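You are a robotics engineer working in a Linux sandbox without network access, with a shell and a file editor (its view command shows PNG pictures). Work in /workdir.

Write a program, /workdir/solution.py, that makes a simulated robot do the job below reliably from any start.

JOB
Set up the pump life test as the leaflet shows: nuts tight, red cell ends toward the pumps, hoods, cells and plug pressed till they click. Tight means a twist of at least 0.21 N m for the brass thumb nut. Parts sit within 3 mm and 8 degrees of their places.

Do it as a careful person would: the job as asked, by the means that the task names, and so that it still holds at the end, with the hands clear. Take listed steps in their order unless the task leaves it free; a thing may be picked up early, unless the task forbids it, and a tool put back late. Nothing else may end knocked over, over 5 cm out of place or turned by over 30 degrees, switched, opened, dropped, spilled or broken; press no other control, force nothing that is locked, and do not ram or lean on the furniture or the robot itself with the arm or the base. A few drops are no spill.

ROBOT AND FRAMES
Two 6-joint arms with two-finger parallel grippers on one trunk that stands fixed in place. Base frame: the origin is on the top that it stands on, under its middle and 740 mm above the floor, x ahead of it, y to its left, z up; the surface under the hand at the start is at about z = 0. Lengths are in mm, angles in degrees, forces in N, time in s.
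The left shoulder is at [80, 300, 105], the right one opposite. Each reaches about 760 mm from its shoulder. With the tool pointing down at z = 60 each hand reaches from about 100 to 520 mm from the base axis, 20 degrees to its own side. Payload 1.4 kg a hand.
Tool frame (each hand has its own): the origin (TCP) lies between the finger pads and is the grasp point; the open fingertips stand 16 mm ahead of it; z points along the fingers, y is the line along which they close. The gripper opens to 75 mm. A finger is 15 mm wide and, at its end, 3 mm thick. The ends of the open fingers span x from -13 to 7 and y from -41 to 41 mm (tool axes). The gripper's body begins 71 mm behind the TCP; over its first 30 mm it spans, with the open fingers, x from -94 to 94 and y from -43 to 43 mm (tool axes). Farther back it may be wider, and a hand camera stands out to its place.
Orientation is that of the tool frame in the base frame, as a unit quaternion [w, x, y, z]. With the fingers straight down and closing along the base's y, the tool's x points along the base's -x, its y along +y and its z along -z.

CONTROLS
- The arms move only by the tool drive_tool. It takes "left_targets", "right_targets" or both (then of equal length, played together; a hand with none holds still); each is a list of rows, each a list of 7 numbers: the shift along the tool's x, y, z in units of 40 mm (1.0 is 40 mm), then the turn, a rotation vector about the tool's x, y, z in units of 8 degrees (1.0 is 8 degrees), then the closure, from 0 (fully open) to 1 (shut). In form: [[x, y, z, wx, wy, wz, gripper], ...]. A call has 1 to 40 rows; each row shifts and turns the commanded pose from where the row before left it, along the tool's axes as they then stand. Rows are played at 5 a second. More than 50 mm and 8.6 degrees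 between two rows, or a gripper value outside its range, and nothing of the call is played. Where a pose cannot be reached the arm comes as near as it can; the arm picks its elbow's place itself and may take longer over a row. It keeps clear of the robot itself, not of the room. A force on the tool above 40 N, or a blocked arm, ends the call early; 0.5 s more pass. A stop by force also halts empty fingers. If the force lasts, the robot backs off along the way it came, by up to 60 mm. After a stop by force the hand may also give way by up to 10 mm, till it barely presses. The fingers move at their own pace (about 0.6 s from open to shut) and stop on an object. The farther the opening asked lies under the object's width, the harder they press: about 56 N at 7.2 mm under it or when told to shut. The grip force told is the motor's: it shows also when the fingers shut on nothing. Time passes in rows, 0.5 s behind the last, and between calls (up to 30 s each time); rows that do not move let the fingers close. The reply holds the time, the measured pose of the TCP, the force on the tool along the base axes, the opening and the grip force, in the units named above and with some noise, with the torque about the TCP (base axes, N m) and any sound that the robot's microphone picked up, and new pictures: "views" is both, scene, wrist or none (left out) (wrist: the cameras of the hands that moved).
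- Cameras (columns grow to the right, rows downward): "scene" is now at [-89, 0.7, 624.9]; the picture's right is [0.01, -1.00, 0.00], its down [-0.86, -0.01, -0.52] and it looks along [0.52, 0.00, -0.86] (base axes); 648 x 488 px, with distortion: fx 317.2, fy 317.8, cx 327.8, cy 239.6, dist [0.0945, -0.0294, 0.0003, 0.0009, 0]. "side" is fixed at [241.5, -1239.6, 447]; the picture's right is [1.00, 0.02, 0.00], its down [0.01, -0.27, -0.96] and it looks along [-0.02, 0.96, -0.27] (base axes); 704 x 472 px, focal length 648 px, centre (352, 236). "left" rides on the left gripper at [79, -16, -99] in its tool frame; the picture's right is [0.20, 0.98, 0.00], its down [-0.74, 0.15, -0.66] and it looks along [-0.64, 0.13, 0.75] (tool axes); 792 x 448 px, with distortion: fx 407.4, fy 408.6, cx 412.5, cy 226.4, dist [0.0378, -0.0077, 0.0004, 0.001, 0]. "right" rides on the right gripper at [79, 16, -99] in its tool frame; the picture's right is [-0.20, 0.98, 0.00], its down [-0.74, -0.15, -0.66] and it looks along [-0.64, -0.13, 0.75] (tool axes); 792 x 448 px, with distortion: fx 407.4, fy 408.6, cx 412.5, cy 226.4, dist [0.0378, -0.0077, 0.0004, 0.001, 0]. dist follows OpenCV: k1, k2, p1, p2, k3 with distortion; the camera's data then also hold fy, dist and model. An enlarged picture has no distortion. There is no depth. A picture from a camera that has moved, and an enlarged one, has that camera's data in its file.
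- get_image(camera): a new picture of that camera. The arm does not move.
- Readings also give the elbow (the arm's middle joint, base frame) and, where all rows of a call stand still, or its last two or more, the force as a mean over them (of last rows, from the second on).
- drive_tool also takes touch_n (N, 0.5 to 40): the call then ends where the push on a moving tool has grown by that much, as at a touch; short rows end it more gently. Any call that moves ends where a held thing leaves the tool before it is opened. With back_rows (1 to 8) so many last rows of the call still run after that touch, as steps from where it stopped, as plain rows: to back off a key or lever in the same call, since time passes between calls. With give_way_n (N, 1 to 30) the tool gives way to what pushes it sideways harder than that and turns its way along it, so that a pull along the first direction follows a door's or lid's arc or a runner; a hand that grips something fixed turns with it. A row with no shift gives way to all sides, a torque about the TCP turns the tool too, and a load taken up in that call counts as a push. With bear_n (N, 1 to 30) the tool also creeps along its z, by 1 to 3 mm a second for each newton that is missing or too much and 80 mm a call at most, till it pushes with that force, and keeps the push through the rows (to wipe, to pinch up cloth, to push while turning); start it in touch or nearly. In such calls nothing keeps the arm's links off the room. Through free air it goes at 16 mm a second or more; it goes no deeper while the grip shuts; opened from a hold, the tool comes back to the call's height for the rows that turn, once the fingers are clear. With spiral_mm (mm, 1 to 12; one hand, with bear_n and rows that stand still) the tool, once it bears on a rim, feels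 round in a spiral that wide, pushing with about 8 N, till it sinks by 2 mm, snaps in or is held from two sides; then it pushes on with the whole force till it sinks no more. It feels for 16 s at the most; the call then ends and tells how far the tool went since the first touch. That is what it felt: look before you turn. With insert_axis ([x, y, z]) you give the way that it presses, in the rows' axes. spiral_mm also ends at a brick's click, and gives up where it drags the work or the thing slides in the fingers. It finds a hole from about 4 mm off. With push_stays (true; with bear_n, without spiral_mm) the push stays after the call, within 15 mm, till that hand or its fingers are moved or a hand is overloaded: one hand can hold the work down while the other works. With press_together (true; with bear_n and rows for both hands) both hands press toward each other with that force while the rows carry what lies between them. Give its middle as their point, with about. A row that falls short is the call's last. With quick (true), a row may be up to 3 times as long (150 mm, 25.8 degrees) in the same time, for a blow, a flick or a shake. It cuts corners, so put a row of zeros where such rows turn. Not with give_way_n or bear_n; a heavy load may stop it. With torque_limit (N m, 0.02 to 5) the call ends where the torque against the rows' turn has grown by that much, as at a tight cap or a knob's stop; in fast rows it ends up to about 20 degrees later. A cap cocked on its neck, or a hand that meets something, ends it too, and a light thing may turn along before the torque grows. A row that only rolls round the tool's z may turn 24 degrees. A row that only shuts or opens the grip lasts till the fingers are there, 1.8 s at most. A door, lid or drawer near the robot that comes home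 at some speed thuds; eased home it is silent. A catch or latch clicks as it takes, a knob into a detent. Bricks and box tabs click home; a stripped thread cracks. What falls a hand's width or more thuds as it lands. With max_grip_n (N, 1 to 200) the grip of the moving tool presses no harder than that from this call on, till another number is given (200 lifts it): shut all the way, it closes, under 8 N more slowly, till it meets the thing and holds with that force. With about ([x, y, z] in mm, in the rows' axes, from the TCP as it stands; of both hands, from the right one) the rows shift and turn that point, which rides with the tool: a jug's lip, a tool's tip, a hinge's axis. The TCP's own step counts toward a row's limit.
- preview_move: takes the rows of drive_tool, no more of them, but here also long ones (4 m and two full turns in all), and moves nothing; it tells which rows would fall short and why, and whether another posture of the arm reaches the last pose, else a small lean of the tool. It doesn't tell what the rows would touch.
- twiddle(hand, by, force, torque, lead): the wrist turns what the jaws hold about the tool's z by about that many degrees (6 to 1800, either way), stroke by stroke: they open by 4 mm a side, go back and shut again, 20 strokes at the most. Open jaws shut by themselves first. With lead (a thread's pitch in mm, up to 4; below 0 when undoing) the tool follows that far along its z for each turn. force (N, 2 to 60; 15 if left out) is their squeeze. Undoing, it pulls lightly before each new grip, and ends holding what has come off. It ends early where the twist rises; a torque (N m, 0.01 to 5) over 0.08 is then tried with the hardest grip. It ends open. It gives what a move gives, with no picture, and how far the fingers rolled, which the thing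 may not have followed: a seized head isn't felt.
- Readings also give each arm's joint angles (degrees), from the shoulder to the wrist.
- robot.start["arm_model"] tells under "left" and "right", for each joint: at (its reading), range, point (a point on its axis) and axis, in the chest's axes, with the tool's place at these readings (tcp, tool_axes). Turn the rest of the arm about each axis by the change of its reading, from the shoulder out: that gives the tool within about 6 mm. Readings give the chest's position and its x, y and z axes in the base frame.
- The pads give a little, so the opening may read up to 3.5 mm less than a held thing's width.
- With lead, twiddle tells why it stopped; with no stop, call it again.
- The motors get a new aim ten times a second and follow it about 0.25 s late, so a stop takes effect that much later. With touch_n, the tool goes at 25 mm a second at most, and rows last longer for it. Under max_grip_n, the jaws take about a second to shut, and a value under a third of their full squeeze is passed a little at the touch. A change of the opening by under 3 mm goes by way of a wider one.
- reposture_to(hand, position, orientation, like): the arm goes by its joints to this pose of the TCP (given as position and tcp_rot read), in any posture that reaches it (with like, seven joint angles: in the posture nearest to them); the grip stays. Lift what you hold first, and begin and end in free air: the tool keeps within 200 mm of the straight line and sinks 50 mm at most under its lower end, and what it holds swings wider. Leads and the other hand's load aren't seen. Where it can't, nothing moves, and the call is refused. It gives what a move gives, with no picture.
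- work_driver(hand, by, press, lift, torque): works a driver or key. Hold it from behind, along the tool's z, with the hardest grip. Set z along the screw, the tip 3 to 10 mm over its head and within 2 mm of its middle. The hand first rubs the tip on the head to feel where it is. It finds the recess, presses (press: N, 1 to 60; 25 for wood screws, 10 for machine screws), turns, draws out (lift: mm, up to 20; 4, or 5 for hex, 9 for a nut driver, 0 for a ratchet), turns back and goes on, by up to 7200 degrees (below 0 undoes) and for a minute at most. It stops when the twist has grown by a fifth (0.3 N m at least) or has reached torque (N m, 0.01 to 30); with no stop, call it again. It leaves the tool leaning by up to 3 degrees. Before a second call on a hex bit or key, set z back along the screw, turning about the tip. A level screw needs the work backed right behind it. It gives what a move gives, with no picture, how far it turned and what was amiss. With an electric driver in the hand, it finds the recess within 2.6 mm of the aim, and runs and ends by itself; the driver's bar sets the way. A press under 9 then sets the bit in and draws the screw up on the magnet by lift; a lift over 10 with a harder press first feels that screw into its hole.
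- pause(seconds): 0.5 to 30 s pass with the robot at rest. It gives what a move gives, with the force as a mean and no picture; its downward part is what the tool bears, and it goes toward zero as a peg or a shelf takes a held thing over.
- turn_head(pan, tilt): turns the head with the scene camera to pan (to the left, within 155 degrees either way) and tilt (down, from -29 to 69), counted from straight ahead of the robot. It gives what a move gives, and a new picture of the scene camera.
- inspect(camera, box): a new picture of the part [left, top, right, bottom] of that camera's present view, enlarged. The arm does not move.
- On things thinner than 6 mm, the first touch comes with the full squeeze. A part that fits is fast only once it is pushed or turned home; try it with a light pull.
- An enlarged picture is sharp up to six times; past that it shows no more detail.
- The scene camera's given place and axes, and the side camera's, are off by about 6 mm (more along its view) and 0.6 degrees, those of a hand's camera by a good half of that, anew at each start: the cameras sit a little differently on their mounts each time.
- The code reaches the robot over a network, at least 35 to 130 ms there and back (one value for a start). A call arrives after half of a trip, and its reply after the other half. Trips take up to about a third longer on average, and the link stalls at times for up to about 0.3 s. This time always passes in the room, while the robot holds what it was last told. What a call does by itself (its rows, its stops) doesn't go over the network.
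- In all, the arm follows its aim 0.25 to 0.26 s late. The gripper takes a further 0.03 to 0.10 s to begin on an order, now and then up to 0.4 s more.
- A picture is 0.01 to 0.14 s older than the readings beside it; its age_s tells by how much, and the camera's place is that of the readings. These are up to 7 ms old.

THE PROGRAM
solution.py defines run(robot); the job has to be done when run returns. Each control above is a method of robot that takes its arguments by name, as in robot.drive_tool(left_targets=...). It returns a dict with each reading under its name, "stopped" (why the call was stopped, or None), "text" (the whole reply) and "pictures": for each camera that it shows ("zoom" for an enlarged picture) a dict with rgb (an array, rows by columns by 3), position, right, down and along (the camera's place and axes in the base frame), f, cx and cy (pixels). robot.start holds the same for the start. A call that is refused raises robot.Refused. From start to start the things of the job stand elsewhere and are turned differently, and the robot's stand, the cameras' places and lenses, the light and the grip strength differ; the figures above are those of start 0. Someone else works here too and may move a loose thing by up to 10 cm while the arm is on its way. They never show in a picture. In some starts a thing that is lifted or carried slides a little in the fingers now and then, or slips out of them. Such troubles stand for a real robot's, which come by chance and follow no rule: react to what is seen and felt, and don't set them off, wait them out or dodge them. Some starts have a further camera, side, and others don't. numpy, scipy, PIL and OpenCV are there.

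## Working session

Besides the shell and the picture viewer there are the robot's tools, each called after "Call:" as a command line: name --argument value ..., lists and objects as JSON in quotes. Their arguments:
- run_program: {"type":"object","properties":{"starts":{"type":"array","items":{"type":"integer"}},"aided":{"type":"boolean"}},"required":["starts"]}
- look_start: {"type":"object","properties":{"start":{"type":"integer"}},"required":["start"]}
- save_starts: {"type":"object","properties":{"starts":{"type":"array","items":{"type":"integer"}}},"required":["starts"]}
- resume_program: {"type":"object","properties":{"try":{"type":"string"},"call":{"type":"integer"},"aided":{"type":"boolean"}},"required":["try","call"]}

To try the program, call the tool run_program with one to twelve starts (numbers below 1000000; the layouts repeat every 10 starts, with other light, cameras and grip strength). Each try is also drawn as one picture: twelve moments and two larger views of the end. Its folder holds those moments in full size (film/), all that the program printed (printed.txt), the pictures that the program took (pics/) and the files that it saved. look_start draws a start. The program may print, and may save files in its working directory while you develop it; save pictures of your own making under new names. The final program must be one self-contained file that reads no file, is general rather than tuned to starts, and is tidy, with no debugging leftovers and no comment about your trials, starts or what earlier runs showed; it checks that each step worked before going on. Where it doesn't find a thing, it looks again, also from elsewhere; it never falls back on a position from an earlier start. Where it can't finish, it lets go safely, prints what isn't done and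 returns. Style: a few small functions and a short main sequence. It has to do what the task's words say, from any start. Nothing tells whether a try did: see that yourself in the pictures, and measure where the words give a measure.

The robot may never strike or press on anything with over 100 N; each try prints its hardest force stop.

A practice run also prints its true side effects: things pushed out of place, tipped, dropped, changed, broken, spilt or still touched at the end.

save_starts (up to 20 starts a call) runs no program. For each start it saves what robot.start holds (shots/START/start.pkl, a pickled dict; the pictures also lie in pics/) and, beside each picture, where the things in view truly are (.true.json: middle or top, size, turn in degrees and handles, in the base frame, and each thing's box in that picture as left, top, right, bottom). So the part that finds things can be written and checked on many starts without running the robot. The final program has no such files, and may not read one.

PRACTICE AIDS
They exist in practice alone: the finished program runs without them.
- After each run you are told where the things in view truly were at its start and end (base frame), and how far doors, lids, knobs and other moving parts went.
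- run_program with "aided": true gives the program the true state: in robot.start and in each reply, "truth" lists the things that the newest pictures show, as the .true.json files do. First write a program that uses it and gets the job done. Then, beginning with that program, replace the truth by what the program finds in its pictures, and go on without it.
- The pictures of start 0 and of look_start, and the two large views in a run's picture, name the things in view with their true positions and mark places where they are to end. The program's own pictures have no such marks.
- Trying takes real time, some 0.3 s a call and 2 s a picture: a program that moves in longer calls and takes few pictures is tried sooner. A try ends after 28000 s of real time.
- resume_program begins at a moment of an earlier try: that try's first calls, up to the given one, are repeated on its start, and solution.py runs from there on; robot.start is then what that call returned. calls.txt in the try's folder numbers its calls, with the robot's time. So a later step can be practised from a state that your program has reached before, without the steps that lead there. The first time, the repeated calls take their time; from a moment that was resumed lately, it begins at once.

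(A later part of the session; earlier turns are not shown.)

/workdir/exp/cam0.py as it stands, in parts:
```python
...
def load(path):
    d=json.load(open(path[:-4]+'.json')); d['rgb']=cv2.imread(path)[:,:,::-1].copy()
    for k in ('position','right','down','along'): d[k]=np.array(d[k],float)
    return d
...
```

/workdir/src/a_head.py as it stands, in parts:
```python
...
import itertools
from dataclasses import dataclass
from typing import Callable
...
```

```bash
cd /workdir && cat src/f_bench.py src/g_plan.py src/dev_log.py
```

```text
# ---------------------------------------------------------------- the bench

def blobs(view, mask, height, least, most):
    """The patches of a mask with an area in that range, as level poses with x along their length."""
    mask = cv2.morphologyEx(mask.astype(np.uint8) * view.valid, cv2.MORPH_OPEN, np.ones((2, 2), np.uint8))
    _, labels, stats, middles = cv2.connectedComponentsWithStats(mask)
    depths = apply(inv(view.pose), view.at_height(middles, height))[:, 2]
    areas = stats[:, cv2.CC_STAT_AREA] * (depths / view.f) ** 2
    for label in np.flatnonzero((depths > 0) & (least < areas) & (areas < most)):
        points = view.at_height(np.argwhere(labels == label)[:, ::-1], height)
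        length = np.linalg.eigh(np.cov(points[:, :2].T))[1][:, 1]
        yield pose(points.mean(0), turn(UP * bearing(length)))


def fit_part(view, kind, guess, doubt, blockers=(), depth=0.05):
    """Fit an upright part that is within doubt mm of a guess, and within depth mm of its height."""
    reach = doubt * view.f / norm(view.pose[:3, 3] - guess[:3, 3])
    return Fit(view, guess, kind.pieces, [doubt, doubt, depth, 0.05, 0.05, 0.05 if kind.round else 5], reach, blockers)


def sightings(view, kind):
    """Fits of the parts of a kind that rest in view."""
    height, least, most = kind.patch
    guesses = []
    for mask in kind.masks(*cv2.split(view.rgb)):
        for blob in blobs(view, mask, kind.rests[0] + height, least, most):
            if all(norm(blob[:2, 3] - guess[:2, 3]) > 4 for guess in guesses):
                guesses += [spun(level(blob, kind.rests[0]), yaw) for yaw in ((0, 180) if kind is CELL else [0])]
    fits = [fit_part(view, kind, guess, 14) for guess in guesses]
    return [fit for fit in fits if fit.support > 0.67]


def stray_sightings(view, kind, solids):
    """Fits of parts of a kind that lie anyhow among the known solids."""
    height, least, most = kind.patch
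    if kind.round:
        attitudes = [np.eye(3), DOWN, *[turn(UP * yaw) @ turn([0, 90, 0]) for yaw in range(0, 360, 30)]]
    else:
        attitudes = [turn(UP * yaw) @ turn([0, dip, 0]) for yaw in (0, 180) for dip in (-15, 0, 15)]
    fits, seen = [], []
    for mask, floor in itertools.product(kind.masks(*cv2.split(view.rgb)), (25, 60, 105)):
        for blob in blobs(view, mask, floor, least / 3, most * 1.5):
            place = blob[:3, 3]
            support = distances(np.array([[*place, 10]]), solids)[0]
            if -11 < support < 25 and all(norm(place - other) > 8 for other in seen):
                seen.append(place)
                reach = 16 * view.f / norm(view.pose[:3, 3] - place)
                guesses = [raised(blob, -8) @ pose(axes=axes) @ pose(-UP * height) for axes in attitudes]
                fits += [Fit(view, guess, kind.pieces, [12, 12, 8, 10, 10, 12], reach, solids) for guess in guesses]
    return [fit for fit in fits if fit.support > 0.5 and fit.count > 25 and lies_free(kind, fit.pose, solids)]


def lies_free(kind, frame, solids):
    """Whether a part at that pose would rest on the table or the solids without being sunk in them."""
    points = apply(frame, kind.bulk)
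    return abs(distances(np.c_[points, np.zeros(len(points))], solids).min()) < 11


def colour_balance(fits):
    """Gains that make the fixture's plate a medium grey."""
    spots = box((-50, -30, -10, 70), (-100, -50, 0, 50, 100), [12])
    seen = []
    for fit in fits:
        points = apply(fit.pose, spots)
        pixels = fit.view.project(points)
        free = fit.view.shows(pixels)
        for frame, pieces in [(fit.pose, FIXTURE), *fit.view.blockers]:
            free &= ~hidden(fit.view.pose[:3, 3], points, frame, pieces)
        seen += list(fit.view.colours(pixels[None])[0][free])
    return 120 / np.median(seen, 0)


class Bench:
    """What stands where on the table, and the head camera that watches it."""

    def __init__(self, robot):
        self.robot = robot
        self.overview = View(robot.start["pictures"]["scene"])
        self.balance, self.correction = 1.0, np.eye(4)
        self.fixture = None
        self.assembly = list(FIXTURE)  # with the parts that are seated on it
        self.parts = []  # the loose ones
        self.trays = []
        self.last_held = None  # the place over which a hand last had a part
        self.open_seats = {kind: list(kind.seats) for kind in KINDS}

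    def solids(self, without=None):
        return [(pose(), ROBOT), *self.trays, *self.things(without)]

    def things(self, without=None):
        return [(self.fixture, [LEAFLET, *self.assembly]),
                *[(part.pose, part.kind.pieces) for part in self.parts if part is not without]]

    def loose(self, kind):
        return [part for part in self.parts if part.kind is kind]

    def next_seat(self, kind):
        return self.fixture @ self.open_seats[kind][0]

    def fit_in_seat(self, view, kind):
        fit = fit_part(view, kind, self.next_seat(kind), 1, self.things(), depth=5)
        note("SEATED", kind.name, fit.support, change_to(fit.pose, self.next_seat(kind)), fit.count)  #DEV
        return fit

    def fill_seat(self, kind):
        seat = self.open_seats[kind].pop(0)
        self.assembly += [Piece(apply(seat, piece.points), piece.cue, piece.faces is not None) for piece in kind.pieces]

    def look(self, middle, radius):
        """An enlarged picture of the head camera round a point."""
        pixels = self.overview.project(apply(inv(self.correction), lathe([(radius, 0)]) + middle))
        low, high = np.maximum(pixels.min(0), 0), np.minimum(pixels.max(0), self.overview.size)
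        reply = self.robot.inspect(camera="scene", box=[int(v) for v in (*low, *high)])
        view = View(reply["pictures"]["zoom"], self.balance)
        view.pose = self.correction @ view.stated
        note_view(view, self)  #DEV
        return view

    def fit_fixture(self, view):
        """The best match of the fixture to any four red terminals in a row."""
        reds = np.array([blob[:3, 3] for blob in blobs(view, PLUG.masks(*cv2.split(view.rgb))[0], 26, 120, 700)])
        fits = []
        for left, right in itertools.permutations(reds, 2):
            four = np.linspace(left, right, 4)
            if (left[1] > right[1] and abs(norm(left - right) - 150) < 12
                    and norm(four[:, None] - reds, axis=2).min(1).max() < 6):
                guess = pose(four.mean(0), turn(UP * (bearing(left - right) - 90))) @ pose([5, 0, -26])
                fits.append(Fit(view, guess, FIXTURE, [15, 15, 15, 1.5, 1.5, 2], 15))
        return max((fit for fit in fits if fit.support > 0.45), key=lambda fit: fit.support, default=None)

    def find_fixture(self):
        """Find the fixture, and by it the error in the head camera's place."""
        for pan in (0, 10, -10):
            if pan:
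                self.overview = View(self.robot.turn_head(pan=pan, tilt=56)["pictures"]["scene"])
            rough = self.fit_fixture(self.look([300, 10 * pan, 0], 270))
            fit = rough and self.fit_fixture(self.look(rough.pose[:3, 3], 170))
            if fit:
                self.fixture = level(fit.pose)
                self.correction = self.fixture @ inv(fit.pose)
                self.balance = colour_balance([fit])
                note("fixture", fit.support, change_to(fit.pose, np.eye(4)), self.balance)  #DEV
                return
        raise Failed("the fixture was not found")

    def survey(self):
        """Find the loose parts anew."""
        self.parts = []
        self.enter([self.look(middle, 260) for middle in ([290, 200, 0], [290, -200, 0], [400, 0, 0])])

    def note_trays(self):
        """Remember the trays under the parts, which stand square to the fixture."""
        self.trays = [(pose(level(part.pose)[:3, 3], self.fixture[:3, :3]), part.kind.tray)
                      for part in self.parts if part.kind.tray]

    def enter(self, views):
        """Add the loose parts in these pictures that are not yet known."""
        for kind in KINDS:
            fits = [fit for view in views if self.open_seats[kind] for fit in sightings(view, kind)]
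            for fit in sorted(fits, key=lambda fit: -fit.count * fit.support):
                middle = np.r_[fit.pose[:2, 3], 0, 0] + [[0, 0, 6, 0], [0, 0, fit.pose[2, 3] + 3, 0]]
                if distances(middle, [(pose(), ROBOT), *self.things()], -50).min() > 4:
                    self.parts.append(Part(kind, level(fit.pose, kind.rests[0])))
        note("parts", [(p.kind.name, *p.pose[:2, 3].round().astype(int).tolist()) for p in self.parts])  #DEV

    def refind(self, view, part, doubt):
        """Correct a part's pose by a close picture of it."""
        kind, others = part.kind, self.things(part)
        if part.stray:
            fit = Fit(view, part.pose, kind.pieces, [1.5, 1.5, 0.5, 1, 1, 2], 15, others + self.trays)
        else:
            ray = part.pose[:3, 3] - self.overview.pose[:3, 3]
            axes = np.c_[np.diag([1, 1, 0.3, 0.05, 0.05, 3]), np.r_[ray / norm(ray) * doubt, 0, 0, 0]]
            rough = Fit(view, part.pose, kind.pieces, axes @ axes.T, 2.7 * doubt, others).pose
            height = min(kind.rests, key=lambda rest: abs(rest - rough[2, 3]))
            guess = level(pose(view.at_height(view.project(rough[:3, 3]), height), rough[:3, :3]), height)
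            fit = fit_part(view, kind, guess, 3, others)
        note("refind", kind.name, fit.support, fit.count, "moved", change_to(fit.pose, part.pose), "z", (fit.pose if part.stray else rough)[2, 3])  #DEV
        if fit.support < (0.35 if part.stray else 0.5) or fit.count < 15:
            raise Failed(f"the {kind.name} is no longer where it was")
        part.pose = fit.pose


# ---------------------------------------------------------------- planning

HOVER = 8  # the gap left under the fingers or the load before they go down


@dataclass
class Move:
    """An arm takes a part with a grasp and brings it to a goal."""
    cost: float
    arm: Arm = None
    part: Part = None
    grasp: np.ndarray = None
    goal: np.ndarray = None
    final: bool = True  # whether the goal is the part's seat


def cheapest(moves):
    return min(moves, key=lambda move: move.cost, default=Move(np.inf))


def headroom(kind):
    """How far above its grasp the open hand is clear of a part."""
    return kind.height - kind.tips + HOVER


def best_move(arm, part, start, goal, leans, depth):
    """The easiest way for an arm to bring a part from start to goal in one grasp."""
    kind, solids = part.kind, arm.bench.solids(part)
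    yaws = np.arange(-180, 180, 15 if kind.round else 180)
    best = Move(np.inf)
    for rank, lean in enumerate(leans):
        if best.cost < 1 + rank / 2:
            break
        grasps = [kind.grasp(yaw, lean) for yaw in yaws]
        taking = arm.strain([start @ grasp for grasp in grasps], headroom(kind), kind.width + 8, solids)
        if np.isinf(taking.min()):
            continue
        leaving = arm.strain([goal @ grasp for grasp in grasps], depth + HOVER, kind.width + 5, solids)
        while True:
            first, second = [np.argmin(taking + leaving)] * 2 if kind is CELL else (taking.argmin(), leaving.argmin())
            cost = taking[first] + leaving[second] + rank / 2
            if cost >= best.cost:
                break
            if not arm.may_reach(start @ grasps[first], headroom(kind)):
                taking[first] = np.inf
            elif not arm.may_reach(goal @ grasps[second], depth + HOVER):
                leaving[second] = np.inf
            else:
                best = Move(cost, arm, part, grasps[first], spun(goal, yaws[second] - yaws[first]))
    return best


def free_spots(bench, part, radius=35):
    """Places on the table, the roomiest first, where a part can be put down to be gripped anew."""
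    grid = box(range(120, 330, 15), range(-300, 301, 15), [8])
    room = distances(np.c_[grid, np.full(len(grid), radius)], bench.solids(part), -100)
    spots = []
    for index in np.argsort(norm(grid - [220, 0, 0], axis=1) / 30 - room):
        if room[index] > 0 and all(norm(grid[index] - spot) > 90 for spot in spots):
            spots.append(grid[index])
    return spots[:6]


def rests_for(kind, grasp, spots, tilt):
    """The poses on these spots in which a part, held with that grasp, has that tilt."""
    axis = grasp[2, :3]
    upright = np.degrees(np.arctan2(-axis[0], -axis[2]))
    return [kind.resting(attitude(yaw, upright - np.copysign(tilt, upright)) @ grasp[:3, :3].T, spot)
            for spot in spots for yaw in range(-180, 180, 30)]


def usual_move(arms, parts):
    """The easiest move of an upright part to its seat, else to a spot from which it can get there."""
    bench, kind = arms[0].bench, parts[0].kind

    def to_seat(part, start):
        leans = kind.leans[:1] if kind.thread else kind.leans
        return cheapest(best_move(arm, part, start, bench.next_seat(kind), leans, kind.depth) for arm in arms)

    best = cheapest(to_seat(part, part.pose) for part in parts)
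    if best.cost < 5 or kind is BAR:
        return best
    for part in parts:
        for spot, yaw in itertools.product(free_spots(bench, part), range(0, 360, 360 if kind.round else 30)):
            rest = kind.resting(turn(UP * yaw), spot)
            onward = to_seat(part, rest).cost + 1
            if onward < best.cost:
                move = cheapest(best_move(arm, part, part.pose, rest, kind.leans, 10) for arm in arms)
                best = cheapest([best, replace(move, cost=move.cost + onward, final=False)])
    return best


def turning_moves(arm, part, start, tilt):
    """All moves by which an arm can bring a toppled part from start to rest at that tilt."""
    kind, bench = part.kind, arm.bench
    solids, spots = bench.solids(part), free_spots(bench, part, max(35, kind.height * 0.7))
    yaws = bearing(start[:3, 2]) + np.arange(0, 360, 30 if tilt_of(start) > 165 else 180)
    hands = [pose(apply(start, UP * along) - attitude(yaw, lean) @ PAD, attitude(yaw, lean))
             for yaw in yaws for lean in (0, 15, -15, 30, -30, 38, 46, -36) for along in np.arange(kind.tips + 5, 5, -12)]
    grasps = [inv(start) @ hand for hand in hands]
    grasps = [grasp for grasp in grasps if abs(180 - tilt_of(grasp) - tilt) < 62]
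    taking = arm.strain([start @ grasp for grasp in grasps], headroom(kind), kind.width + 8, solids)
    seats = [] if tilt or kind.thread else [spun(bench.next_seat(kind), yaw) for yaw in range(0, 360, 15)]
    for index in taking.argsort()[:min(8, np.isfinite(taking).sum())]:
        grasp = grasps[index]
        for goals, depth, final in ((seats, kind.depth, True), (rests_for(kind, grasp, spots, tilt), 10, False)):
            leaving = arm.strain([goal @ grasp for goal in goals], depth + HOVER, kind.width + 5, solids)
            yield from (Move(taking[index] + cost + 5 * (not final), arm, part, grasp, goal, final)
                        for goal, cost in zip(goals, leaving) if cost < np.inf)


def righting_move(arms, part, start, tilts=(0, 12, 90, 102, 180)):
    """The move that sets a toppled part up, else lays it so that further moves can."""
    for index, tilt in enumerate(tilts):
        moves = sorted((move for arm in arms for move in turning_moves(arm, part, start, tilt)),
                       key=lambda move: move.cost)
        for move in moves[:25]:
            if (move.arm.may_reach(start @ move.grasp, headroom(part.kind))
                    and move.arm.may_reach(move.goal @ move.grasp, 10 + HOVER)
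                    and (tilt < 45 or righting_move(arms, part, move.goal, tilts[:index // 2 * 2]).arm)):
                return move
    return Move(np.inf)


def next_move(arms, bench, kind):
    """The best move with a loose part of a kind. Fallen ones go first, unless they are hard to get at."""
    parts = bench.loose(kind)
    if not parts:
        raise Failed(f"no loose {kind.name} was found")
    best = cheapest(righting_move(arms, part, part.pose) if kind.round and tilt_of(part.pose) > 25
                    else usual_move(arms, [part]) for part in parts if part.stray)
    waiting = [part for part in parts if not part.stray]
    if waiting and best.cost > 15:
        best = cheapest([best, usual_move(arms, waiting)])
    if not best.arm:
        raise Failed(f"no {kind.name} can be gripped")
    return best


import pickle, time, traceback
np.set_printoptions(precision=2, suppress=True, linewidth=250)
_LOG = open('log.txt', 'w'); _VIEWS = open('views.pkl', 'wb'); _S = dict(calls=0, t=0, t0=time.time())
def note(*a):
    print('[%d %.0fs %.0fr]' % (_S['calls'], _S['t'], time.time() - _S['t0']), *[round(float(x), 2) if isinstance(x, (float, np.floating)) else x for x in a], file=_LOG, flush=True)
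def note_reply(arm, r):
    _S['t'] = r.get('time_s', 0)
    extra = {k: v for k, v in r.items() if not k.startswith(('left_', 'right_', 'chest', 'head', 'time_s', 'text', 'pictures', 'arm_model', 'truth')) and 'joints allow' not in k and v is not None}
    if extra: note('   REPLY', extra, 'F', arm.force, 'M', arm.torque, 'gap', arm.gap)
    elif norm(arm.force) > 16: note('   force', arm.force)
_PENDING = []
def flush_views():
    for n, v, e in _PENDING: pickle.dump(dict(call=n, pose=v.pose, stated=v.stated, **e), _VIEWS)
    _VIEWS.flush(); _PENDING.clear()
def note_view(view, o):
    flush_views(); b = getattr(o, 'bench', o); view.call = _S['calls']
    _PENDING.append((_S['calls'], view, dict(balance=o.balance, name=getattr(o, 'name', 'zoom'), gap=getattr(o, 'gap', None), mount=o.model.mount if hasattr(o, 'model') else None, fixture=getattr(b, 'fixture', None), seats={k.name: len(v) for k, v in b.open_seats.items()},
        hold=getattr(o, 'hold', None), load=o.load.kind.name if getattr(o, 'load', None) else None, parts=[(p.kind.name, p.pose) for p in getattr(b, 'parts', [])])))
class _Counting:
    def __init__(s, r): s._r = r; s.start = r.start; s.Refused = r.Refused
    def __getattr__(s, n):
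        f = getattr(s._r, n)
        def g(**k):
            _S['calls'] += 1
            return f(**k)
        return g
_run = run
def run(robot):
    try: _run(_Counting(robot))
    except Exception: note('CRASH', traceback.format_exc())
    finally: flush_views(); note('END')
_STATES = {}
def checkpoint(arms, bench):
    ov = bench.overview
    _STATES[_S['calls']] = dict(ov=dict(f=ov.f, centre=ov.centre, size=ov.size, pose=ov.pose, stated=ov.stated), b={k: getattr(bench, k) for k in ('balance', 'correction', 'fixture', 'last_held')}, trays=[(p, len(t)) for p, t in bench.trays],
        parts=[(p.kind.name, p.pose) for p in bench.parts], filled={k.name: len(k.seats) - len(bench.open_seats[k]) for k in KINDS},
        arms=[dict(errors=a.model.errors, a={k: getattr(a, k) for k in ('balance', 'drift', 'opening', 'aim', 'slack')}) for a in arms])
    pickle.dump(_STATES, open('states.pkl', 'wb'))
if 'STATE' in globals():
    _run0 = _run
    def _run(robot):
        st = dict(robot.start); st['pictures'] = dict(scene=dict(f=1, cx=1, cy=1, rgb=np.zeros((9, 9, 3), np.uint8), right=[1, 0, 0], down=[0, 1, 0], along=[0, 0, 1], position=[0, 0, 0]))
        if 'left_position' not in st: st.update({k: v for k, v in robot.pause(seconds=0.5).items() if k != 'pictures'})
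        robot.start = st; _run0(robot)
    def prepare(robot, bench):
        import base64
        call, s = pickle.loads(base64.b64decode(STATE)); _S['calls'] += call
        vars(bench.overview).update(s['ov']); vars(bench).update(s['b']); K = {k.name: k for k in KINDS}
        bench.trays = [(p, PUMP.tray if n == 2 else BAR.tray) for p, n in s.get('trays', [(bench.fixture @ pose([160, 0, 0]), 3)] + [(bench.fixture @ pose([x, y, 0]), 2) for x in (80, 140) for y in (220, 280)])]
        for n, c in s['filled'].items():
            for _ in range(c): bench.fill_seat(K[n])
        arms = [Arm(robot, bench, name) for name in ("left", "right")]
        for a, d in zip(arms, s['arms']): a.model.adopt(d['errors']); vars(a).update(d['a'])
        return arms
```

```bash
cd /workdir && cat src/h_job.py; cat tools/build.py; cat exp/off.py; cat exp/plan1.py
```

```text
# ---------------------------------------------------------------- handling

def best_opening(arm, part, hand):
    """The opening that keeps the fingers farthest from a part and from its neighbours."""
    gaps = part.kind.width + np.arange(7, 17, 3)
    return min(gaps, key=lambda gap: arm.strain([hand], 0, gap, arm.bench.solids())[0])


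def grip(arm, part, hand):
    """Close the fingers on a part. Where they meet its tray go a little higher, where nothing, lower."""
    opening = best_opening(arm, part, hand)
    for attempt in range(3):
        arm.set_fingers(opening)
        if attempt == 0:
            arm.settle(raised(hand, headroom(part.kind)), along=5)
            arm.glide(raised(hand, 1))
        arm.settle(hand)
        arm.set_fingers(0, 40)
        note("gripped", part.kind.name, arm.gap, arm.squeeze, change_to(arm.hand, hand))  #DEV
        excess = arm.gap + 1 - part.kind.width
        if abs(excess) < 2:
            arm.bench.parts.remove(part)
            arm.load, arm.hold = part, inv(arm.hand) @ part.pose
            arm.hold[1, 3] = 0
            return
        hand = raised(hand, 1.8 * np.sign(excess))
    raise Failed(f"the fingers missed the {part.kind.name}")


def take(arm, part, grasp):
    """Look where the part is now, and grip it."""
    for doubt in (12, 4, 4):
        over = raised(part.pose @ grasp, headroom(part.kind))
        arm.opening = best_opening(arm, part, part.pose @ grasp)
        arm.reach(arm.model.joints(over))
        arm.bench.refind(arm.look(), part, doubt)
        shift = norm((part.pose @ grasp - over)[:2, 3])
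        if shift > 15:
            raise Failed(f"the {part.kind.name} has been moved")
        if shift < 4:
            break
    grip(arm, part, part.pose @ grasp)


def lift(arm):
    lifted, name = raised(arm.hand, 18), arm.load.kind.name
    arm.glide(lifted)
    if arm.hand[2, 3] < lifted[2, 3] - 12:
        arm.load = None
        raise Failed(f"the {name} does not come up")


def line_up(arm, goal):
    """Bring the load near a pose, and see where it and the fixture truly are."""
    arm.reach(arm.model.joints(goal @ inv(arm.hold)))
    for _ in range(3):
        view = arm.look()
        arm.check_drift(view)
        arm.check_hold(view)
        miss = change_to(goal, arm.hand @ arm.hold)
        note("line up", miss)  #DEV
        if norm(miss[:2]) < 3.5 and norm(miss[3:]) < 1.5:
            return
        arm.glide(goal @ inv(arm.hold))
        arm.swing_out(arm.joints_for(goal @ inv(arm.hold)))


def press(arm, goal, till_click=False):
    """Push the load down, ever harder, till it is home. Tells whether it got there."""
    hand, foot = goal @ inv(arm.hold), arm.hold[:3, 3]
    if arm.hand[2, 3] > hand[2, 3] + 2:
        arm.glide(hand, 4)
    for force in (5, 9, 13, 17, 22) if till_click else (5, 9, 13):
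        arm.push(hand, foot, [force - 2, force, force])
        above = arm.hand[2, 3] - hand[2, 3]
        home = arm.clicks and above < 4 if till_click else above < 2.5
        if home:
            break
    if force > 5:
        arm.push(hand, foot, [4])
    note("PRESSED", arm.load.kind.name, home, force, change_to(arm.hand @ arm.hold, goal))  #DEV
    return home


def insert(arm, goal):
    """Bring the load into its seat. Where it catches, lift it and try a little aside."""
    kind = arm.load.kind
    for attempt in range(10):
        if attempt % 2 == 0:
            line_up(arm, raised(goal, kind.depth + HOVER))
        aside = turn(UP * attempt * 137) @ [0.5 * attempt ** 0.5 * (attempt > 1), 0, kind.mouth]
        hand = pose(aside) @ goal @ inv(arm.hold)
        arm.clicks = 0
        sunk = arm.dip(hand, apply(arm.hold, kind.marks), HOVER - 1, 8)
        note("DIP", kind.name, attempt, sunk, change_to(arm.hand @ arm.hold, goal))  #DEV
        if sunk > 2.2 and press(arm, raised(goal, kind.thread), kind.clicks):
            return
        arm.look()  #DEV
        arm.glide(raised(hand, HOVER), 6)
    raise Failed(f"the {kind.name} does not go into its place")


def release(arm, opening):
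    """Open the fingers without pulling at what they hold."""
    arm.load = None
    arm.move([arm.joints])
    arm.set_fingers(opening)


def let_go(arm, kind):
    hand = arm.hand
    release(arm, kind.width + 9)
    arm.glide(raised(hand, headroom(kind)))


def put_down(arm, spot):
    part = arm.load
    line_up(arm, raised(spot, 10 + HOVER))
    if not press(arm, spot):
        raise Failed(f"something is in the way of the {part.kind.name}")
    part.pose = spot
    arm.bench.parts.append(part)
    let_go(arm, part.kind)


# ---------------------------------------------------------------- nuts

TIGHT = 0.48  # N m as the motors tell it: the 0.21 asked for, the joints' friction and a margin
RUNNING_GRIP = 30  # light enough to slip before the thread is harmed


def yaw_round(arm, goal):
    return bearing((inv(goal) @ arm.hand)[:3, 1]) - 90


def wind(arm, goal, yaws, push=0, **options):
    """Turn the hand round a nut's axis through these yaws. Tells whether the nut stopped it."""
    postures = [arm.joints_for(raised(goal, 2) @ NUT.grasp(yaw, 0)) for yaw in yaws]
    stop = arm.play(arm.aims([joints + lead_for(joints, PAD, -UP * push) for joints in postures]),
                    quick=True, **options)
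    if stop and "torque" not in stop and "left the tool" not in stop:
        raise Failed(f"the {arm.name} arm was stopped: {stop}")
    return bool(stop)


def stroke_yaws(arm, goal):
    """The yaws round a nut that the wrist allows, clockwise, and the index of the present one."""
    now = yaw_round(arm, goal)
    yaws = np.array([yaw for yaw in now - arm.joints[5] + np.arange(132, -133, -11)
                     if leeway(arm.joints_for(goal @ NUT.grasp(yaw, 0))) > 3])
    if len(yaws) < 6:
        raise Failed(f"the {arm.name} wrist cannot turn the nut")
    return yaws, np.argmin(abs(yaws - now))


def regrip(arm, goal, share, force):
    """Let go of the nut and grip it anew, at that share of a stroke."""
    release(arm, NUT.width + 11)
    yaws, now = stroke_yaws(arm, goal)
    first = int(share * len(yaws))
    wind(arm, goal, np.linspace(yaws[now], yaws[first], 2 + abs(now - first) // 2))
    arm.settle(raised(goal, 2) @ NUT.grasp(yaws[first], 0), across=2.5, along=2)
    arm.set_fingers(0, force)
    if abs(arm.gap - NUT.width) > 4:
        raise Failed("the nut is not on its stud")


def tighten(arm, goal):
    """Turn the nut in small steps with a hard grip. Tells whether the twist came well over the one asked."""
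    regrip(arm, goal, 0.35, 200)
    start = yaw_round(arm, goal)
    for angle in range(3, 70, 3):
        if wind(arm, goal, [start - angle] * 4):
            break
        note("tighten", angle, arm.torque, arm.gap)  #DEV
        if arm.torque[2] > TIGHT:
            return True
    return False


def screw(arm, goal):
    """Run the nut down its stud till it meets the bar, then tighten it."""
    arm.set_fingers(0, RUNNING_GRIP)
    for stroke in range(22):
        yaws, now = stroke_yaws(arm, goal)
        met = wind(arm, goal, yaws[now:], push=3, torque_limit=0.15)
        note("stroke", stroke, len(yaws[now:]), met, change_to(arm.hand, goal)[:3], arm.torque, arm.force, arm.gap)  #DEV
        if (met or arm.torque[2] > 0.3 or stroke > 13) and tighten(arm, goal):
            return
        regrip(arm, goal, 0, RUNNING_GRIP)
    raise Failed("the nut does not get tight")


# ---------------------------------------------------------------- the job

def seat(arm, goal):
    """Bring the gripped part home, let go, and see that it stays there."""
    kind, bench = arm.load.kind, arm.bench
    if kind.thread and norm((arm.load.pose - goal)[:2, 3]) < 5:
        goal = level(arm.load.pose, goal[2, 3])
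    else:
        lift(arm)
        insert(arm, goal)
    if kind.thread:
        screw(arm, goal)
    let_go(arm, kind)
    view = arm.look()
    arm.check_drift(view)
    fit = bench.fit_in_seat(view, kind)
    if fit.support < 0.3 or fit.pose[2, 3] > goal[2, 3] + 4.5:
        raise Failed(f"the {kind.name} does not sit in its place")
    bench.fill_seat(kind)


def carry_out(move):
    arm = move.arm
    arm.tried.append(move.part.pose @ move.grasp)
    take(arm, move.part, move.grasp)
    arm.tried.append(move.goal @ move.grasp)
    if move.final:
        seat(arm, move.goal)
        arm.tried.clear()
    else:
        lift(arm)
        put_down(arm, move.goal)
    arm.park()


def back_off(arm):
    """Open the fingers unless they carry a part, and raise the hand a little."""
    if not arm.load and arm.opening == 0:
        release(arm, arm.gap + 12)
    posture = arm.above(arm.hand, 30)
    if arm.hand[2, 3] < 130 and posture is not None:
        arm.glide(arm.model.tool(posture))
        arm.swing_out(arm.joints)


def set_aside(arm):
    """Put the load, if there is one, down wherever that is easiest."""
    part, bench = arm.load, arm.bench
    if not part:
        return
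    grasp = inv(arm.hold)
    tilt = 90 if tilt_of(grasp) < 118 else 0
    rests = [part.pose] if part.kind is BAR else rests_for(part.kind, grasp, free_spots(bench, part), tilt)
    best = rests[arm.strain([rest @ grasp for rest in rests], 20, part.kind.width + 5, bench.solids()).argmin()]
    arm.tried.append(best @ grasp)
    put_down(arm, best)


def withdraw(arm):
    """After a failed step: get the hand free and empty, and park it."""
    for step in (back_off, set_aside, set_aside, Arm.park, set_aside, Arm.park):
        try:
            step(arm)
        except Failed as trouble:
            print(f"While withdrawing, {trouble}.")
            note("FAILED withdraw", trouble)  #DEV


def look_round(arms, point, turns):
    """Pictures of a point by the nearer hand, from as many of these directions as it can manage."""
    arm, other = arms[::1 if point[1] > 0 else -1]
    if norm(off_foot(pose(point))) < 170:
        arm, other = other, arm
    other.park()
    for yaw in turns:
        with contextlib.suppress(Failed):
            view = arm.look_at(point, bearing(point - arm.model.foot[:3, 3]) + yaw, 0, point[2] + 70)
            arm.check_drift(view)
            yield view


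def examine(arms, kind, fit):
    """Look at what may be a fallen part from both sides. Gives the part if it is one."""
    solids, looks = arms[0].bench.solids()[1:], 0
    for view in look_round(arms, apply(fit.pose, kind.bulk).mean(0), (-55, 55, 0)):
        again = Fit(view, fit.pose, kind.pieces, fit.spread(), 30, solids)
        note("examine", again.support, again.count, again.pose[:3, 3], again.pose[:3, 2], change_to(again.pose, fit.pose))  #DEV
        if again.support > 0.45 and again.count > 25:
            fit, looks = again, looks + 1
    if looks < 2:
        return None
    if kind is CELL:
        return Part(kind, fit.pose @ pose(axes=turn([-bearing(fit.pose[2, :0:-1]), 0, 0])), True)
    return Part(kind, fit.pose, True)


def search(kind, arms, bench):
    """Find the loose parts. While some of a kind are missing, look with the hands, first in the seat."""
    bench.survey()
    places = [bench.next_seat(kind)[:3, 3], bench.last_held, *box((190, 370), (-220, 0, 220), [0])]
    for point, yaw in itertools.product([place for place in places if place is not None], (-40, 40)):
        if len(bench.loose(kind)) >= len(bench.open_seats[kind]):
            break
        for view in look_round(arms, point, [yaw]):
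            if point[2] and (seated := bench.fit_in_seat(view, kind)).support > 0.48:
                bench.parts.append(Part(kind, seated.pose, True))
                continue
            fits = stray_sightings(view, kind, bench.solids()[1:])
            note("stray", point, [(round(float(f.support), 2), int(f.count), f.pose[:3, 3].round(), f.pose[:3, 2]) for f in sorted(fits, key=lambda fit: -fit.support * fit.count)[:2]])  #DEV
            part = fits and examine(arms, kind, max(fits, key=lambda fit: fit.support * fit.count))
            if part:
                bench.parts.append(part)
    for arm in arms:
        arm.park()


def fit_all(kind, arms, bench):
    """Seat all parts of a kind. After a failed step, clear the hands and begin anew with a look."""
    failures = 0
    while bench.open_seats[kind]:
        try:
            checkpoint(arms, bench)  #DEV
            search(kind, arms, bench)
            move = next_move(arms, bench, kind)
            note("MOVE", kind.name, move.arm.name, move.final, move.cost, move.part.pose[:3, 3], move.goal[:3, 3], "lean", np.degrees(np.arcsin(-move.grasp[2, 0])))  #DEV
            carry_out(move)
        except Failed as trouble:
            note("FAILED", trouble, [f.name for f in traceback.extract_tb(trouble.__traceback__)])  #DEV
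            for arm in arms:
                withdraw(arm)
            failures += 1
            if failures > 7:
                raise
            print(f"Trying again, as {trouble}.")


def prepare(robot, bench):
    """Clear the head camera's view, find the fixture and the parts, and calibrate the arms."""
    arms = [Arm(robot, bench, name) for name in ("left", "right")]
    for arm in arms:
        rising = [arm.above(arm.hand, height) for height in (15, 30, 50, 70)]
        arm.move(paced([arm.aim, *rising, PARKED * [arm.side, 1, 1, 1, 1, 1]]))
    bench.find_fixture()
    bench.survey()
    bench.note_trays()
    for arm in arms:
        arm.calibrate()
        arm.park()
    return arms


def run(robot):
    bench = Bench(robot)
    try:
        arms = prepare(robot, bench)
        for kind in KINDS:
            fit_all(kind, arms, bench)
        print("The pump life test is set up.")
    except (Failed, robot.Refused) as trouble:
        note("GIVEUP", trouble)  #DEV
        left = ", ".join(f"{len(seats)} {kind.name}" for kind, seats in bench.open_seats.items() if seats)
        print(f"Stopped, as {trouble}. Not fitted: {left}.")
    bench.look(bench.fixture[:3, 3] + [30, 0, 30], 170)  #DEV
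    note("ALLDONE", {k.name: len(v) for k, v in bench.open_seats.items() if v})  #DEV
#!/usr/bin/env python3
import sys, glob, pickle, base64
# build.py [final] [extra.py ...] [code=...] [runs/NNN_startS:call]
args=sys.argv[1:]; final='final' in args
s=''.join(open(f).read() for f in sorted(glob.glob('/workdir/src/[a-z]_*.py')))
def extra(a):
    if a.endswith('.py'): return open(a).read()
    if a.startswith('runs/'):
        run,call=a.split(':'); S=pickle.load(open(run+'/states.pkl','rb'))
        return 'STATE = %r\n'%base64.b64encode(pickle.dumps((int(call),S[int(call)])))
    return a+'\n'
if final: s=''.join(l for l in s.splitlines(True) if '#DEV' not in l).rstrip()+'\n'
else: s+=''.join(map(extra,args))+open('/workdir/src/dev_log.py').read()
compile(s,'solution.py','exec'); open('/workdir/solution.py','w').write(s); print(len(s.splitlines()),'lines')
import glob
for f in sorted(glob.glob('/workdir/src/[a-z]_*.py')): exec(compile(open(f).read(),f,'exec'))
exec(open('/workdir/exp/dev.py').read())
def note(*a): pass
def note_view(*a): pass
def note_reply(*a): pass
def pieces(P): return [Piece(*p[1:]) for p in P]
def records(run):
    out=[]; f=open(run+'/views.pkl','rb')
    while True:
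        try: out.append(pickle.load(f))
        except EOFError: break
    for name in ('zoom','left','right'):
        files=[p for p in sorted(glob.glob(f'{run}/pics/*_{name}.png'),key=lambda p:int(p.split('/')[-1].split('_')[0])) if '/000_' not in p]
        rs=[r for r in out if r['name']==name]
        files=files[-len(rs):] if rs else []
        for r,p in zip(rs,files): r['file']=p; r['n']=int(p.split('/')[-1].split('_')[0])
    return out
def view_of(r):
    v=View(load(r['file']),r['balance']); v.pose=r['pose']; v.rec=r
    if r['mount'] is not None:
        v.hand=r['pose']@inv(r['mount']); _,rims,roots=finger_pieces(r['gap']); v.blockers=[(v.hand,rims+roots)]
    return v
def truth(s):
    return json.load(open(f'/workdir/shots/{s%10}/pics/000_scene.true.json'))['things']
exec(open('/workdir/exp/off.py').read())
import time
class Rb:
    start=pickle.load(open('shots/0/start.pkl','rb')); n=0
    def preview_move(**k): Rb.n+=1; assert len(list(k.values())[0])<=40; return dict(text='every row is in reach')
for s in sys.argv[1:]:
    rs=records(f'runs/014_start{s}')[2:5]; b=Bench(Rb); b.fixture=rs[0]['fixture']; b.enter([view_of(r) for r in rs])
    arms=[Arm(Rb,b,n) for n in ('left','right')]; print('==',s,len(b.parts)); line=''
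    for a in arms:
        way=paced([a.aim,*[a.above(a.hand,h) for h in (15,30,50,70)],PARKED*[a.side,1,1,1,1,1]]); print(np.array([a.model.tool(q)[2,3] for q in way]).round(),a.room(way,75,b.solids()).min()); a.aim=way[-1]; a.opening=50
    for k in KINDS:
        line+='\n '+k.name
        while b.open_seats[k]:
            t=time.time(); Rb.n=0
            for a in arms: a.verdicts={}
            try: m=next_move(arms,b,k); fin=m.final
            except Failed as e: line+=' FAIL '+str(e); b.fill_seat(k); continue
            line+=' [%s%s %s L%d c%.1f p%d%s]'%(m.arm.name[0],'' if fin else ' via%s'%m.goal[:2,3].astype(int),m.part.pose[:2,3].astype(int),round(np.degrees(np.arcsin(-m.grasp[2,0]))),m.cost,Rb.n,' %.0fs'%(time.time()-t) if time.time()-t>2 else '')
            if fin: b.parts.remove(m.part); b.fill_seat(k)
            else: m.part.pose=m.goal
    print(line[1:])
```

```bash
cd /workdir && sed -i 's/^from dataclasses import dataclass$/from dataclasses import dataclass, replace/' src/a_head.py && sed -i 's/b.enter(\[view_of(r) for r in rs\])/b.enter([view_of(r) for r in rs]); b.note_trays()/' exp/plan1.py && cat exp/dev.py && (time python3 exp/plan1.py 200 201 205) 2>&1 | tail -50; python3 -c "
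import pickle
for s in (220,222): print(sorted(pickle.load(open(f'runs/017_start{s}/states.pkl','rb'))))"
```

```text
import sys, glob, pickle, json
sys.path.insert(0,'/workdir/exp')
from cam0 import load
np.set_printoptions(precision=2, suppress=True, linewidth=200)
def draw(view,frame,pcs,blockers=(),im=None,sc=1):
    if im is None: im=cv2.resize(np.clip(view.rgb[:,:,::-1],0,255).astype(np.uint8),None,fx=sc,fy=sc,interpolation=cv2.INTER_CUBIC)
    P,n,c=outline(view,frame,pcs,blockers)
    if len(P)==0: return im
    uv=view.project(apply(frame,P)); e,d=nearest_edges(view,uv,n,c,2)
    ok=(norm(e-uv,axis=1)<1.2)&(d>.2)
    for p,o in zip(uv,ok): cv2.circle(im,tuple(np.rint(((p+.5)*sc-.5)*16).astype(int)),12,(0,255,0) if o else (255,0,255),-1,cv2.LINE_AA,4)
    return im
def mont(ims,cols,path):
    h=max(i.shape[0] for i in ims); w=max(i.shape[1] for i in ims)
    M=np.zeros(((len(ims)+cols-1)//cols*h,cols*w,3),np.uint8)
    for k,i in enumerate(ims): M[k//cols*h:k//cols*h+i.shape[0],k%cols*w:k%cols*w+i.shape[1]]=i
    cv2.imwrite(path,M)
def label(im,t): cv2.putText(im,t,(3,14),0,0.5,(0,255,255),1); return im
def bundle(items,build,G,rounds=4,fixed=(),spread=(20,20,20,4,4,4),verbose=True):
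    """items: list of [view,pose,blockers,(spread)]. Refines G by Schur complement."""
    G=dict(G); keys=[k for k in G if k not in fixed]
    for rd in range(rounds):
        spec=build(G); pcs=pieces(spec)
        dv=[np.stack([(np.array(build({**G,k:G[k]+.01})[i][1])-spec[i][1])*100 for k in keys],-1) for i in range(len(spec))]
        H=np.eye(len(keys))*0.3; b=np.zeros(len(keys)); stats={}
        for it in items:
            v,T,bl=it[:3]; sp=it[3] if len(it)>3 else spread
            fit=Fit(v,T,pcs,sp,0,bl); it[1]=T=fit.pose
            Js=[];ms=[];ws=[]
            for i,pc in enumerate(pcs):
                P,n,c=outline(v,T,[pc],[(T,pcs),*bl])
                if len(P)==0: continue
                uv=v.project(apply(T,P)); e,d=nearest_edges(v,uv,n,c,4 if rd<rounds-2 else 2.5); m=((uv-e)*n).sum(1)
                h=cv2.convexHull(v.project(apply(T,pc.points)).astype(np.float32),returnPoints=False)[:,0]; h2=np.roll(h,-1)
                A,B=pc.points[h],pc.points[h2]; t=np.clip(((P[:,None]-A)*(B-A)).sum(-1)/(((B-A)**2).sum(-1)+1e-12),0,1)
                k=norm(A+t[...,None]*(B-A)-P[:,None],axis=-1).argmin(1); t=t[np.arange(len(P)),k][:,None,None]
                dP=dv[i][h[k]]*(1-t)+dv[i][h2[k]]*t
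                g=np.stack([((v.project(apply(T,P+s))-uv)*n).sum(1)*100 for s in np.eye(3)*.01],1)
                Jp=np.stack([((v.project(apply(nudged(T,s),P))-uv)*n).sum(1)*100 for s in np.eye(6)*.01],1)
                Js.append(np.c_[Jp,np.einsum('nc,nck->nk',g,dP)]); ms.append(m); ws.append(d/(1+(m/(2.0 if rd<rounds-2 else 1))**2)**2)
                stats.setdefault(spec[i][0],[]).append(np.c_[m,d])
            if not Js: continue
            J=np.concatenate(Js); m=np.concatenate(ms); w=np.concatenate(ws)
            A=J.T@(J*w[:,None]); r=J.T@(w*m); K=A[6:,:6]@inv(A[:6,:6]+fit.prior)
            H+=A[6:,6:]-K@A[:6,6:]; b+=r[6:]-K@r[:6]
        d=-np.linalg.solve(H,b)
        for k,x in zip(keys,d): G[k]+=x
    if verbose:
        print({k:round(float(x),2) for k,x in G.items()})
        for k,s in stats.items():
            s=np.concatenate(s); ok=(abs(s[:,0])<1.2)&(s[:,1]>.2); print(' ',k,len(s),'found %.2f mean %.2f sd %.2f'%(ok.mean(),s[ok,0].mean(),s[ok,0].std()))
    return G
== 200 20
[136. 171. 190. 193. 196. 198. 200. 201. 202. 203. 202. 201. 200. 198. 195. 191. 189.] 19.438008568907822
[140. 174. 194. 197. 199. 202. 203. 205. 205. 205. 205. 203. 201. 199. 195. 191. 189.] 30.0
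 socket [l [295 292] L22 c1.8 p8 2s] [l [289 179] L22 c1.2 p6] [l [146 130] L22 c1.1 p4] [l [161 261] L0 c2.6 p2]
 pump [l [386 268] L22 c1.6 p0] [l [386 208] L22 c1.4 p0] [l [446 268] L22 c1.4 p0] [l [446 208] L22 c1.3 p0]
 bar [r [466  -9] L22 c3.7 p0]
 nut [r via[150   0] [ 290 -359] L0 c5.0 p20 10s] [l [150   0] L0 c3.0 p0] [l via[150   0] [ 138 -250] L38 c10.7 p7 5s] [r [150   0] L0 c2.9 p0]
 hood [r [ 284 -202] L22 c1.6 p7 2s] [r [ 169 -180] L22 c1.3 p5] [r [ 229 -302] L22 c1.1 p3] [r [ 115 -145] L22 c1.0 p2]
 cell [r [ 446 -342] L26 c3.0 p0] [r [ 446 -204] L26 c2.8 p0] [r via[150   2] [ 445 -296] L26 c4.8 p71 37s] [l [150   2] L26 c2.8 p0] [r via[150   2] [ 445 -250] L26 c5.2 p72 33s] [l [150   2] L26 c3.1 p0]
 plug [r [ 347 -242] L22 c0.9 p1]
== 201 20
[136. 171. 190. 193. 196. 198. 200. 201. 202. 203. 202. 201. 200. 198. 195. 191. 189.] 18.905750499958163
[140. 174. 194. 197. 199. 202. 203. 205. 205. 205. 205. 203. 201. 199. 195. 191. 189.] 30.0
 socket [l [266 260] L22 c1.4 p7] [l [192 237] L22 c1.1 p5] [l [129 205] L12 c1.9 p3] [l via[120 135] [135 321] L-30 c6.4 p16 6s] [l [120 135] L12 c1.7 p3]
 pump [l [339 316] L22 c0.9 p0] [l [339 255] L22 c0.8 p0] [l [399 315] L22 c0.9 p0] [l [399 255] L22 c0.9 p0]
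 bar [l [417  35] L22 c2.8 p0]
 nut [r via[120  30] [ 312 -308] L0 c4.3 p14 6s] [l [120  30] L0 c2.3 p0] [r [ 304 -167] L0 c2.7 p0]
 hood [l [ 143 -131] L22 c1.4 p7] [r [ 149 -187] L22 c1.5 p5] [r [ 212 -246] L22 c1.2 p3] [r [ 145 -261] L-15 c4.8 p1]
 cell [r [ 394 -296] L26 c3.3 p1] [r [ 395 -157] L26 c3.1 p0] [r via[120  32] [ 396 -264] L26 c4.2 p41 23s] [l [120  32] L26 c2.4 p0] [r via[120  32] [ 393 -203] L26 c4.6 p31 9s] [l [120  32] L26 c2.7 p0]
 plug [r [ 256 -240] L22 c0.8 p3]
== 205 20
[136. 171. 190. 193. 196. 198. 200. 201. 202. 203. 202. 201. 200. 198. 195. 191. 189.] 18.90575049995815
[140. 174. 194. 197. 199. 202. 203. 205. 205. 205. 205. 203. 201. 199. 195. 191. 189.] 30.0
 socket [l [287 290] L22 c1.4 p7] [l [171 143] L22 c1.0 p5] [l [215 308] L22 c1.0 p3] [l [148 255] L0 c2.6 p2]
 pump [l [384 321] L22 c1.2 p0] [l [384 261] L22 c1.1 p0] [l [444 321] L22 c1.2 p0] [l [444 261] L22 c1.2 p0]
 bar [l [464  41] L22 c3.4 p0]
 nut [l [  99 -156] L0 c4.3 p1] [r [ 366 -314] L0 c3.4 p0]
 hood [l [103 -62] L22 c1.0 p6 2s] [r [ 195 -159] L22 c1.7 p4] [r [ 354 -170] L22 c1.4 p2] [r [ 120 -226] L-15 c5.0 p2]
 cell [r [ 444 -289] L26 c3.5 p0] [r [ 444 -151] L26 c3.3 p0] [r via[150   2] [ 443 -243] L26 c5.0 p74 27s] [l [150   2] L26 c2.5 p0] [r via[150   2] [ 444 -216] L26 c4.8 p68 20s] [l [150   2] L26 c2.7 p0]
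 plug [r [ 281 -198] L22 c0.8 p2]

real	3m48.159s
user	3m44.814s
sys	0m0.479s
[59, 157, 185, 211, 236, 281, 298, 360, 421, 459, 497, 535, 573, 611, 649]
[59, 96, 131, 158, 184, 202, 262, 322, 382, 420, 458, 496, 534, 572, 610]
```

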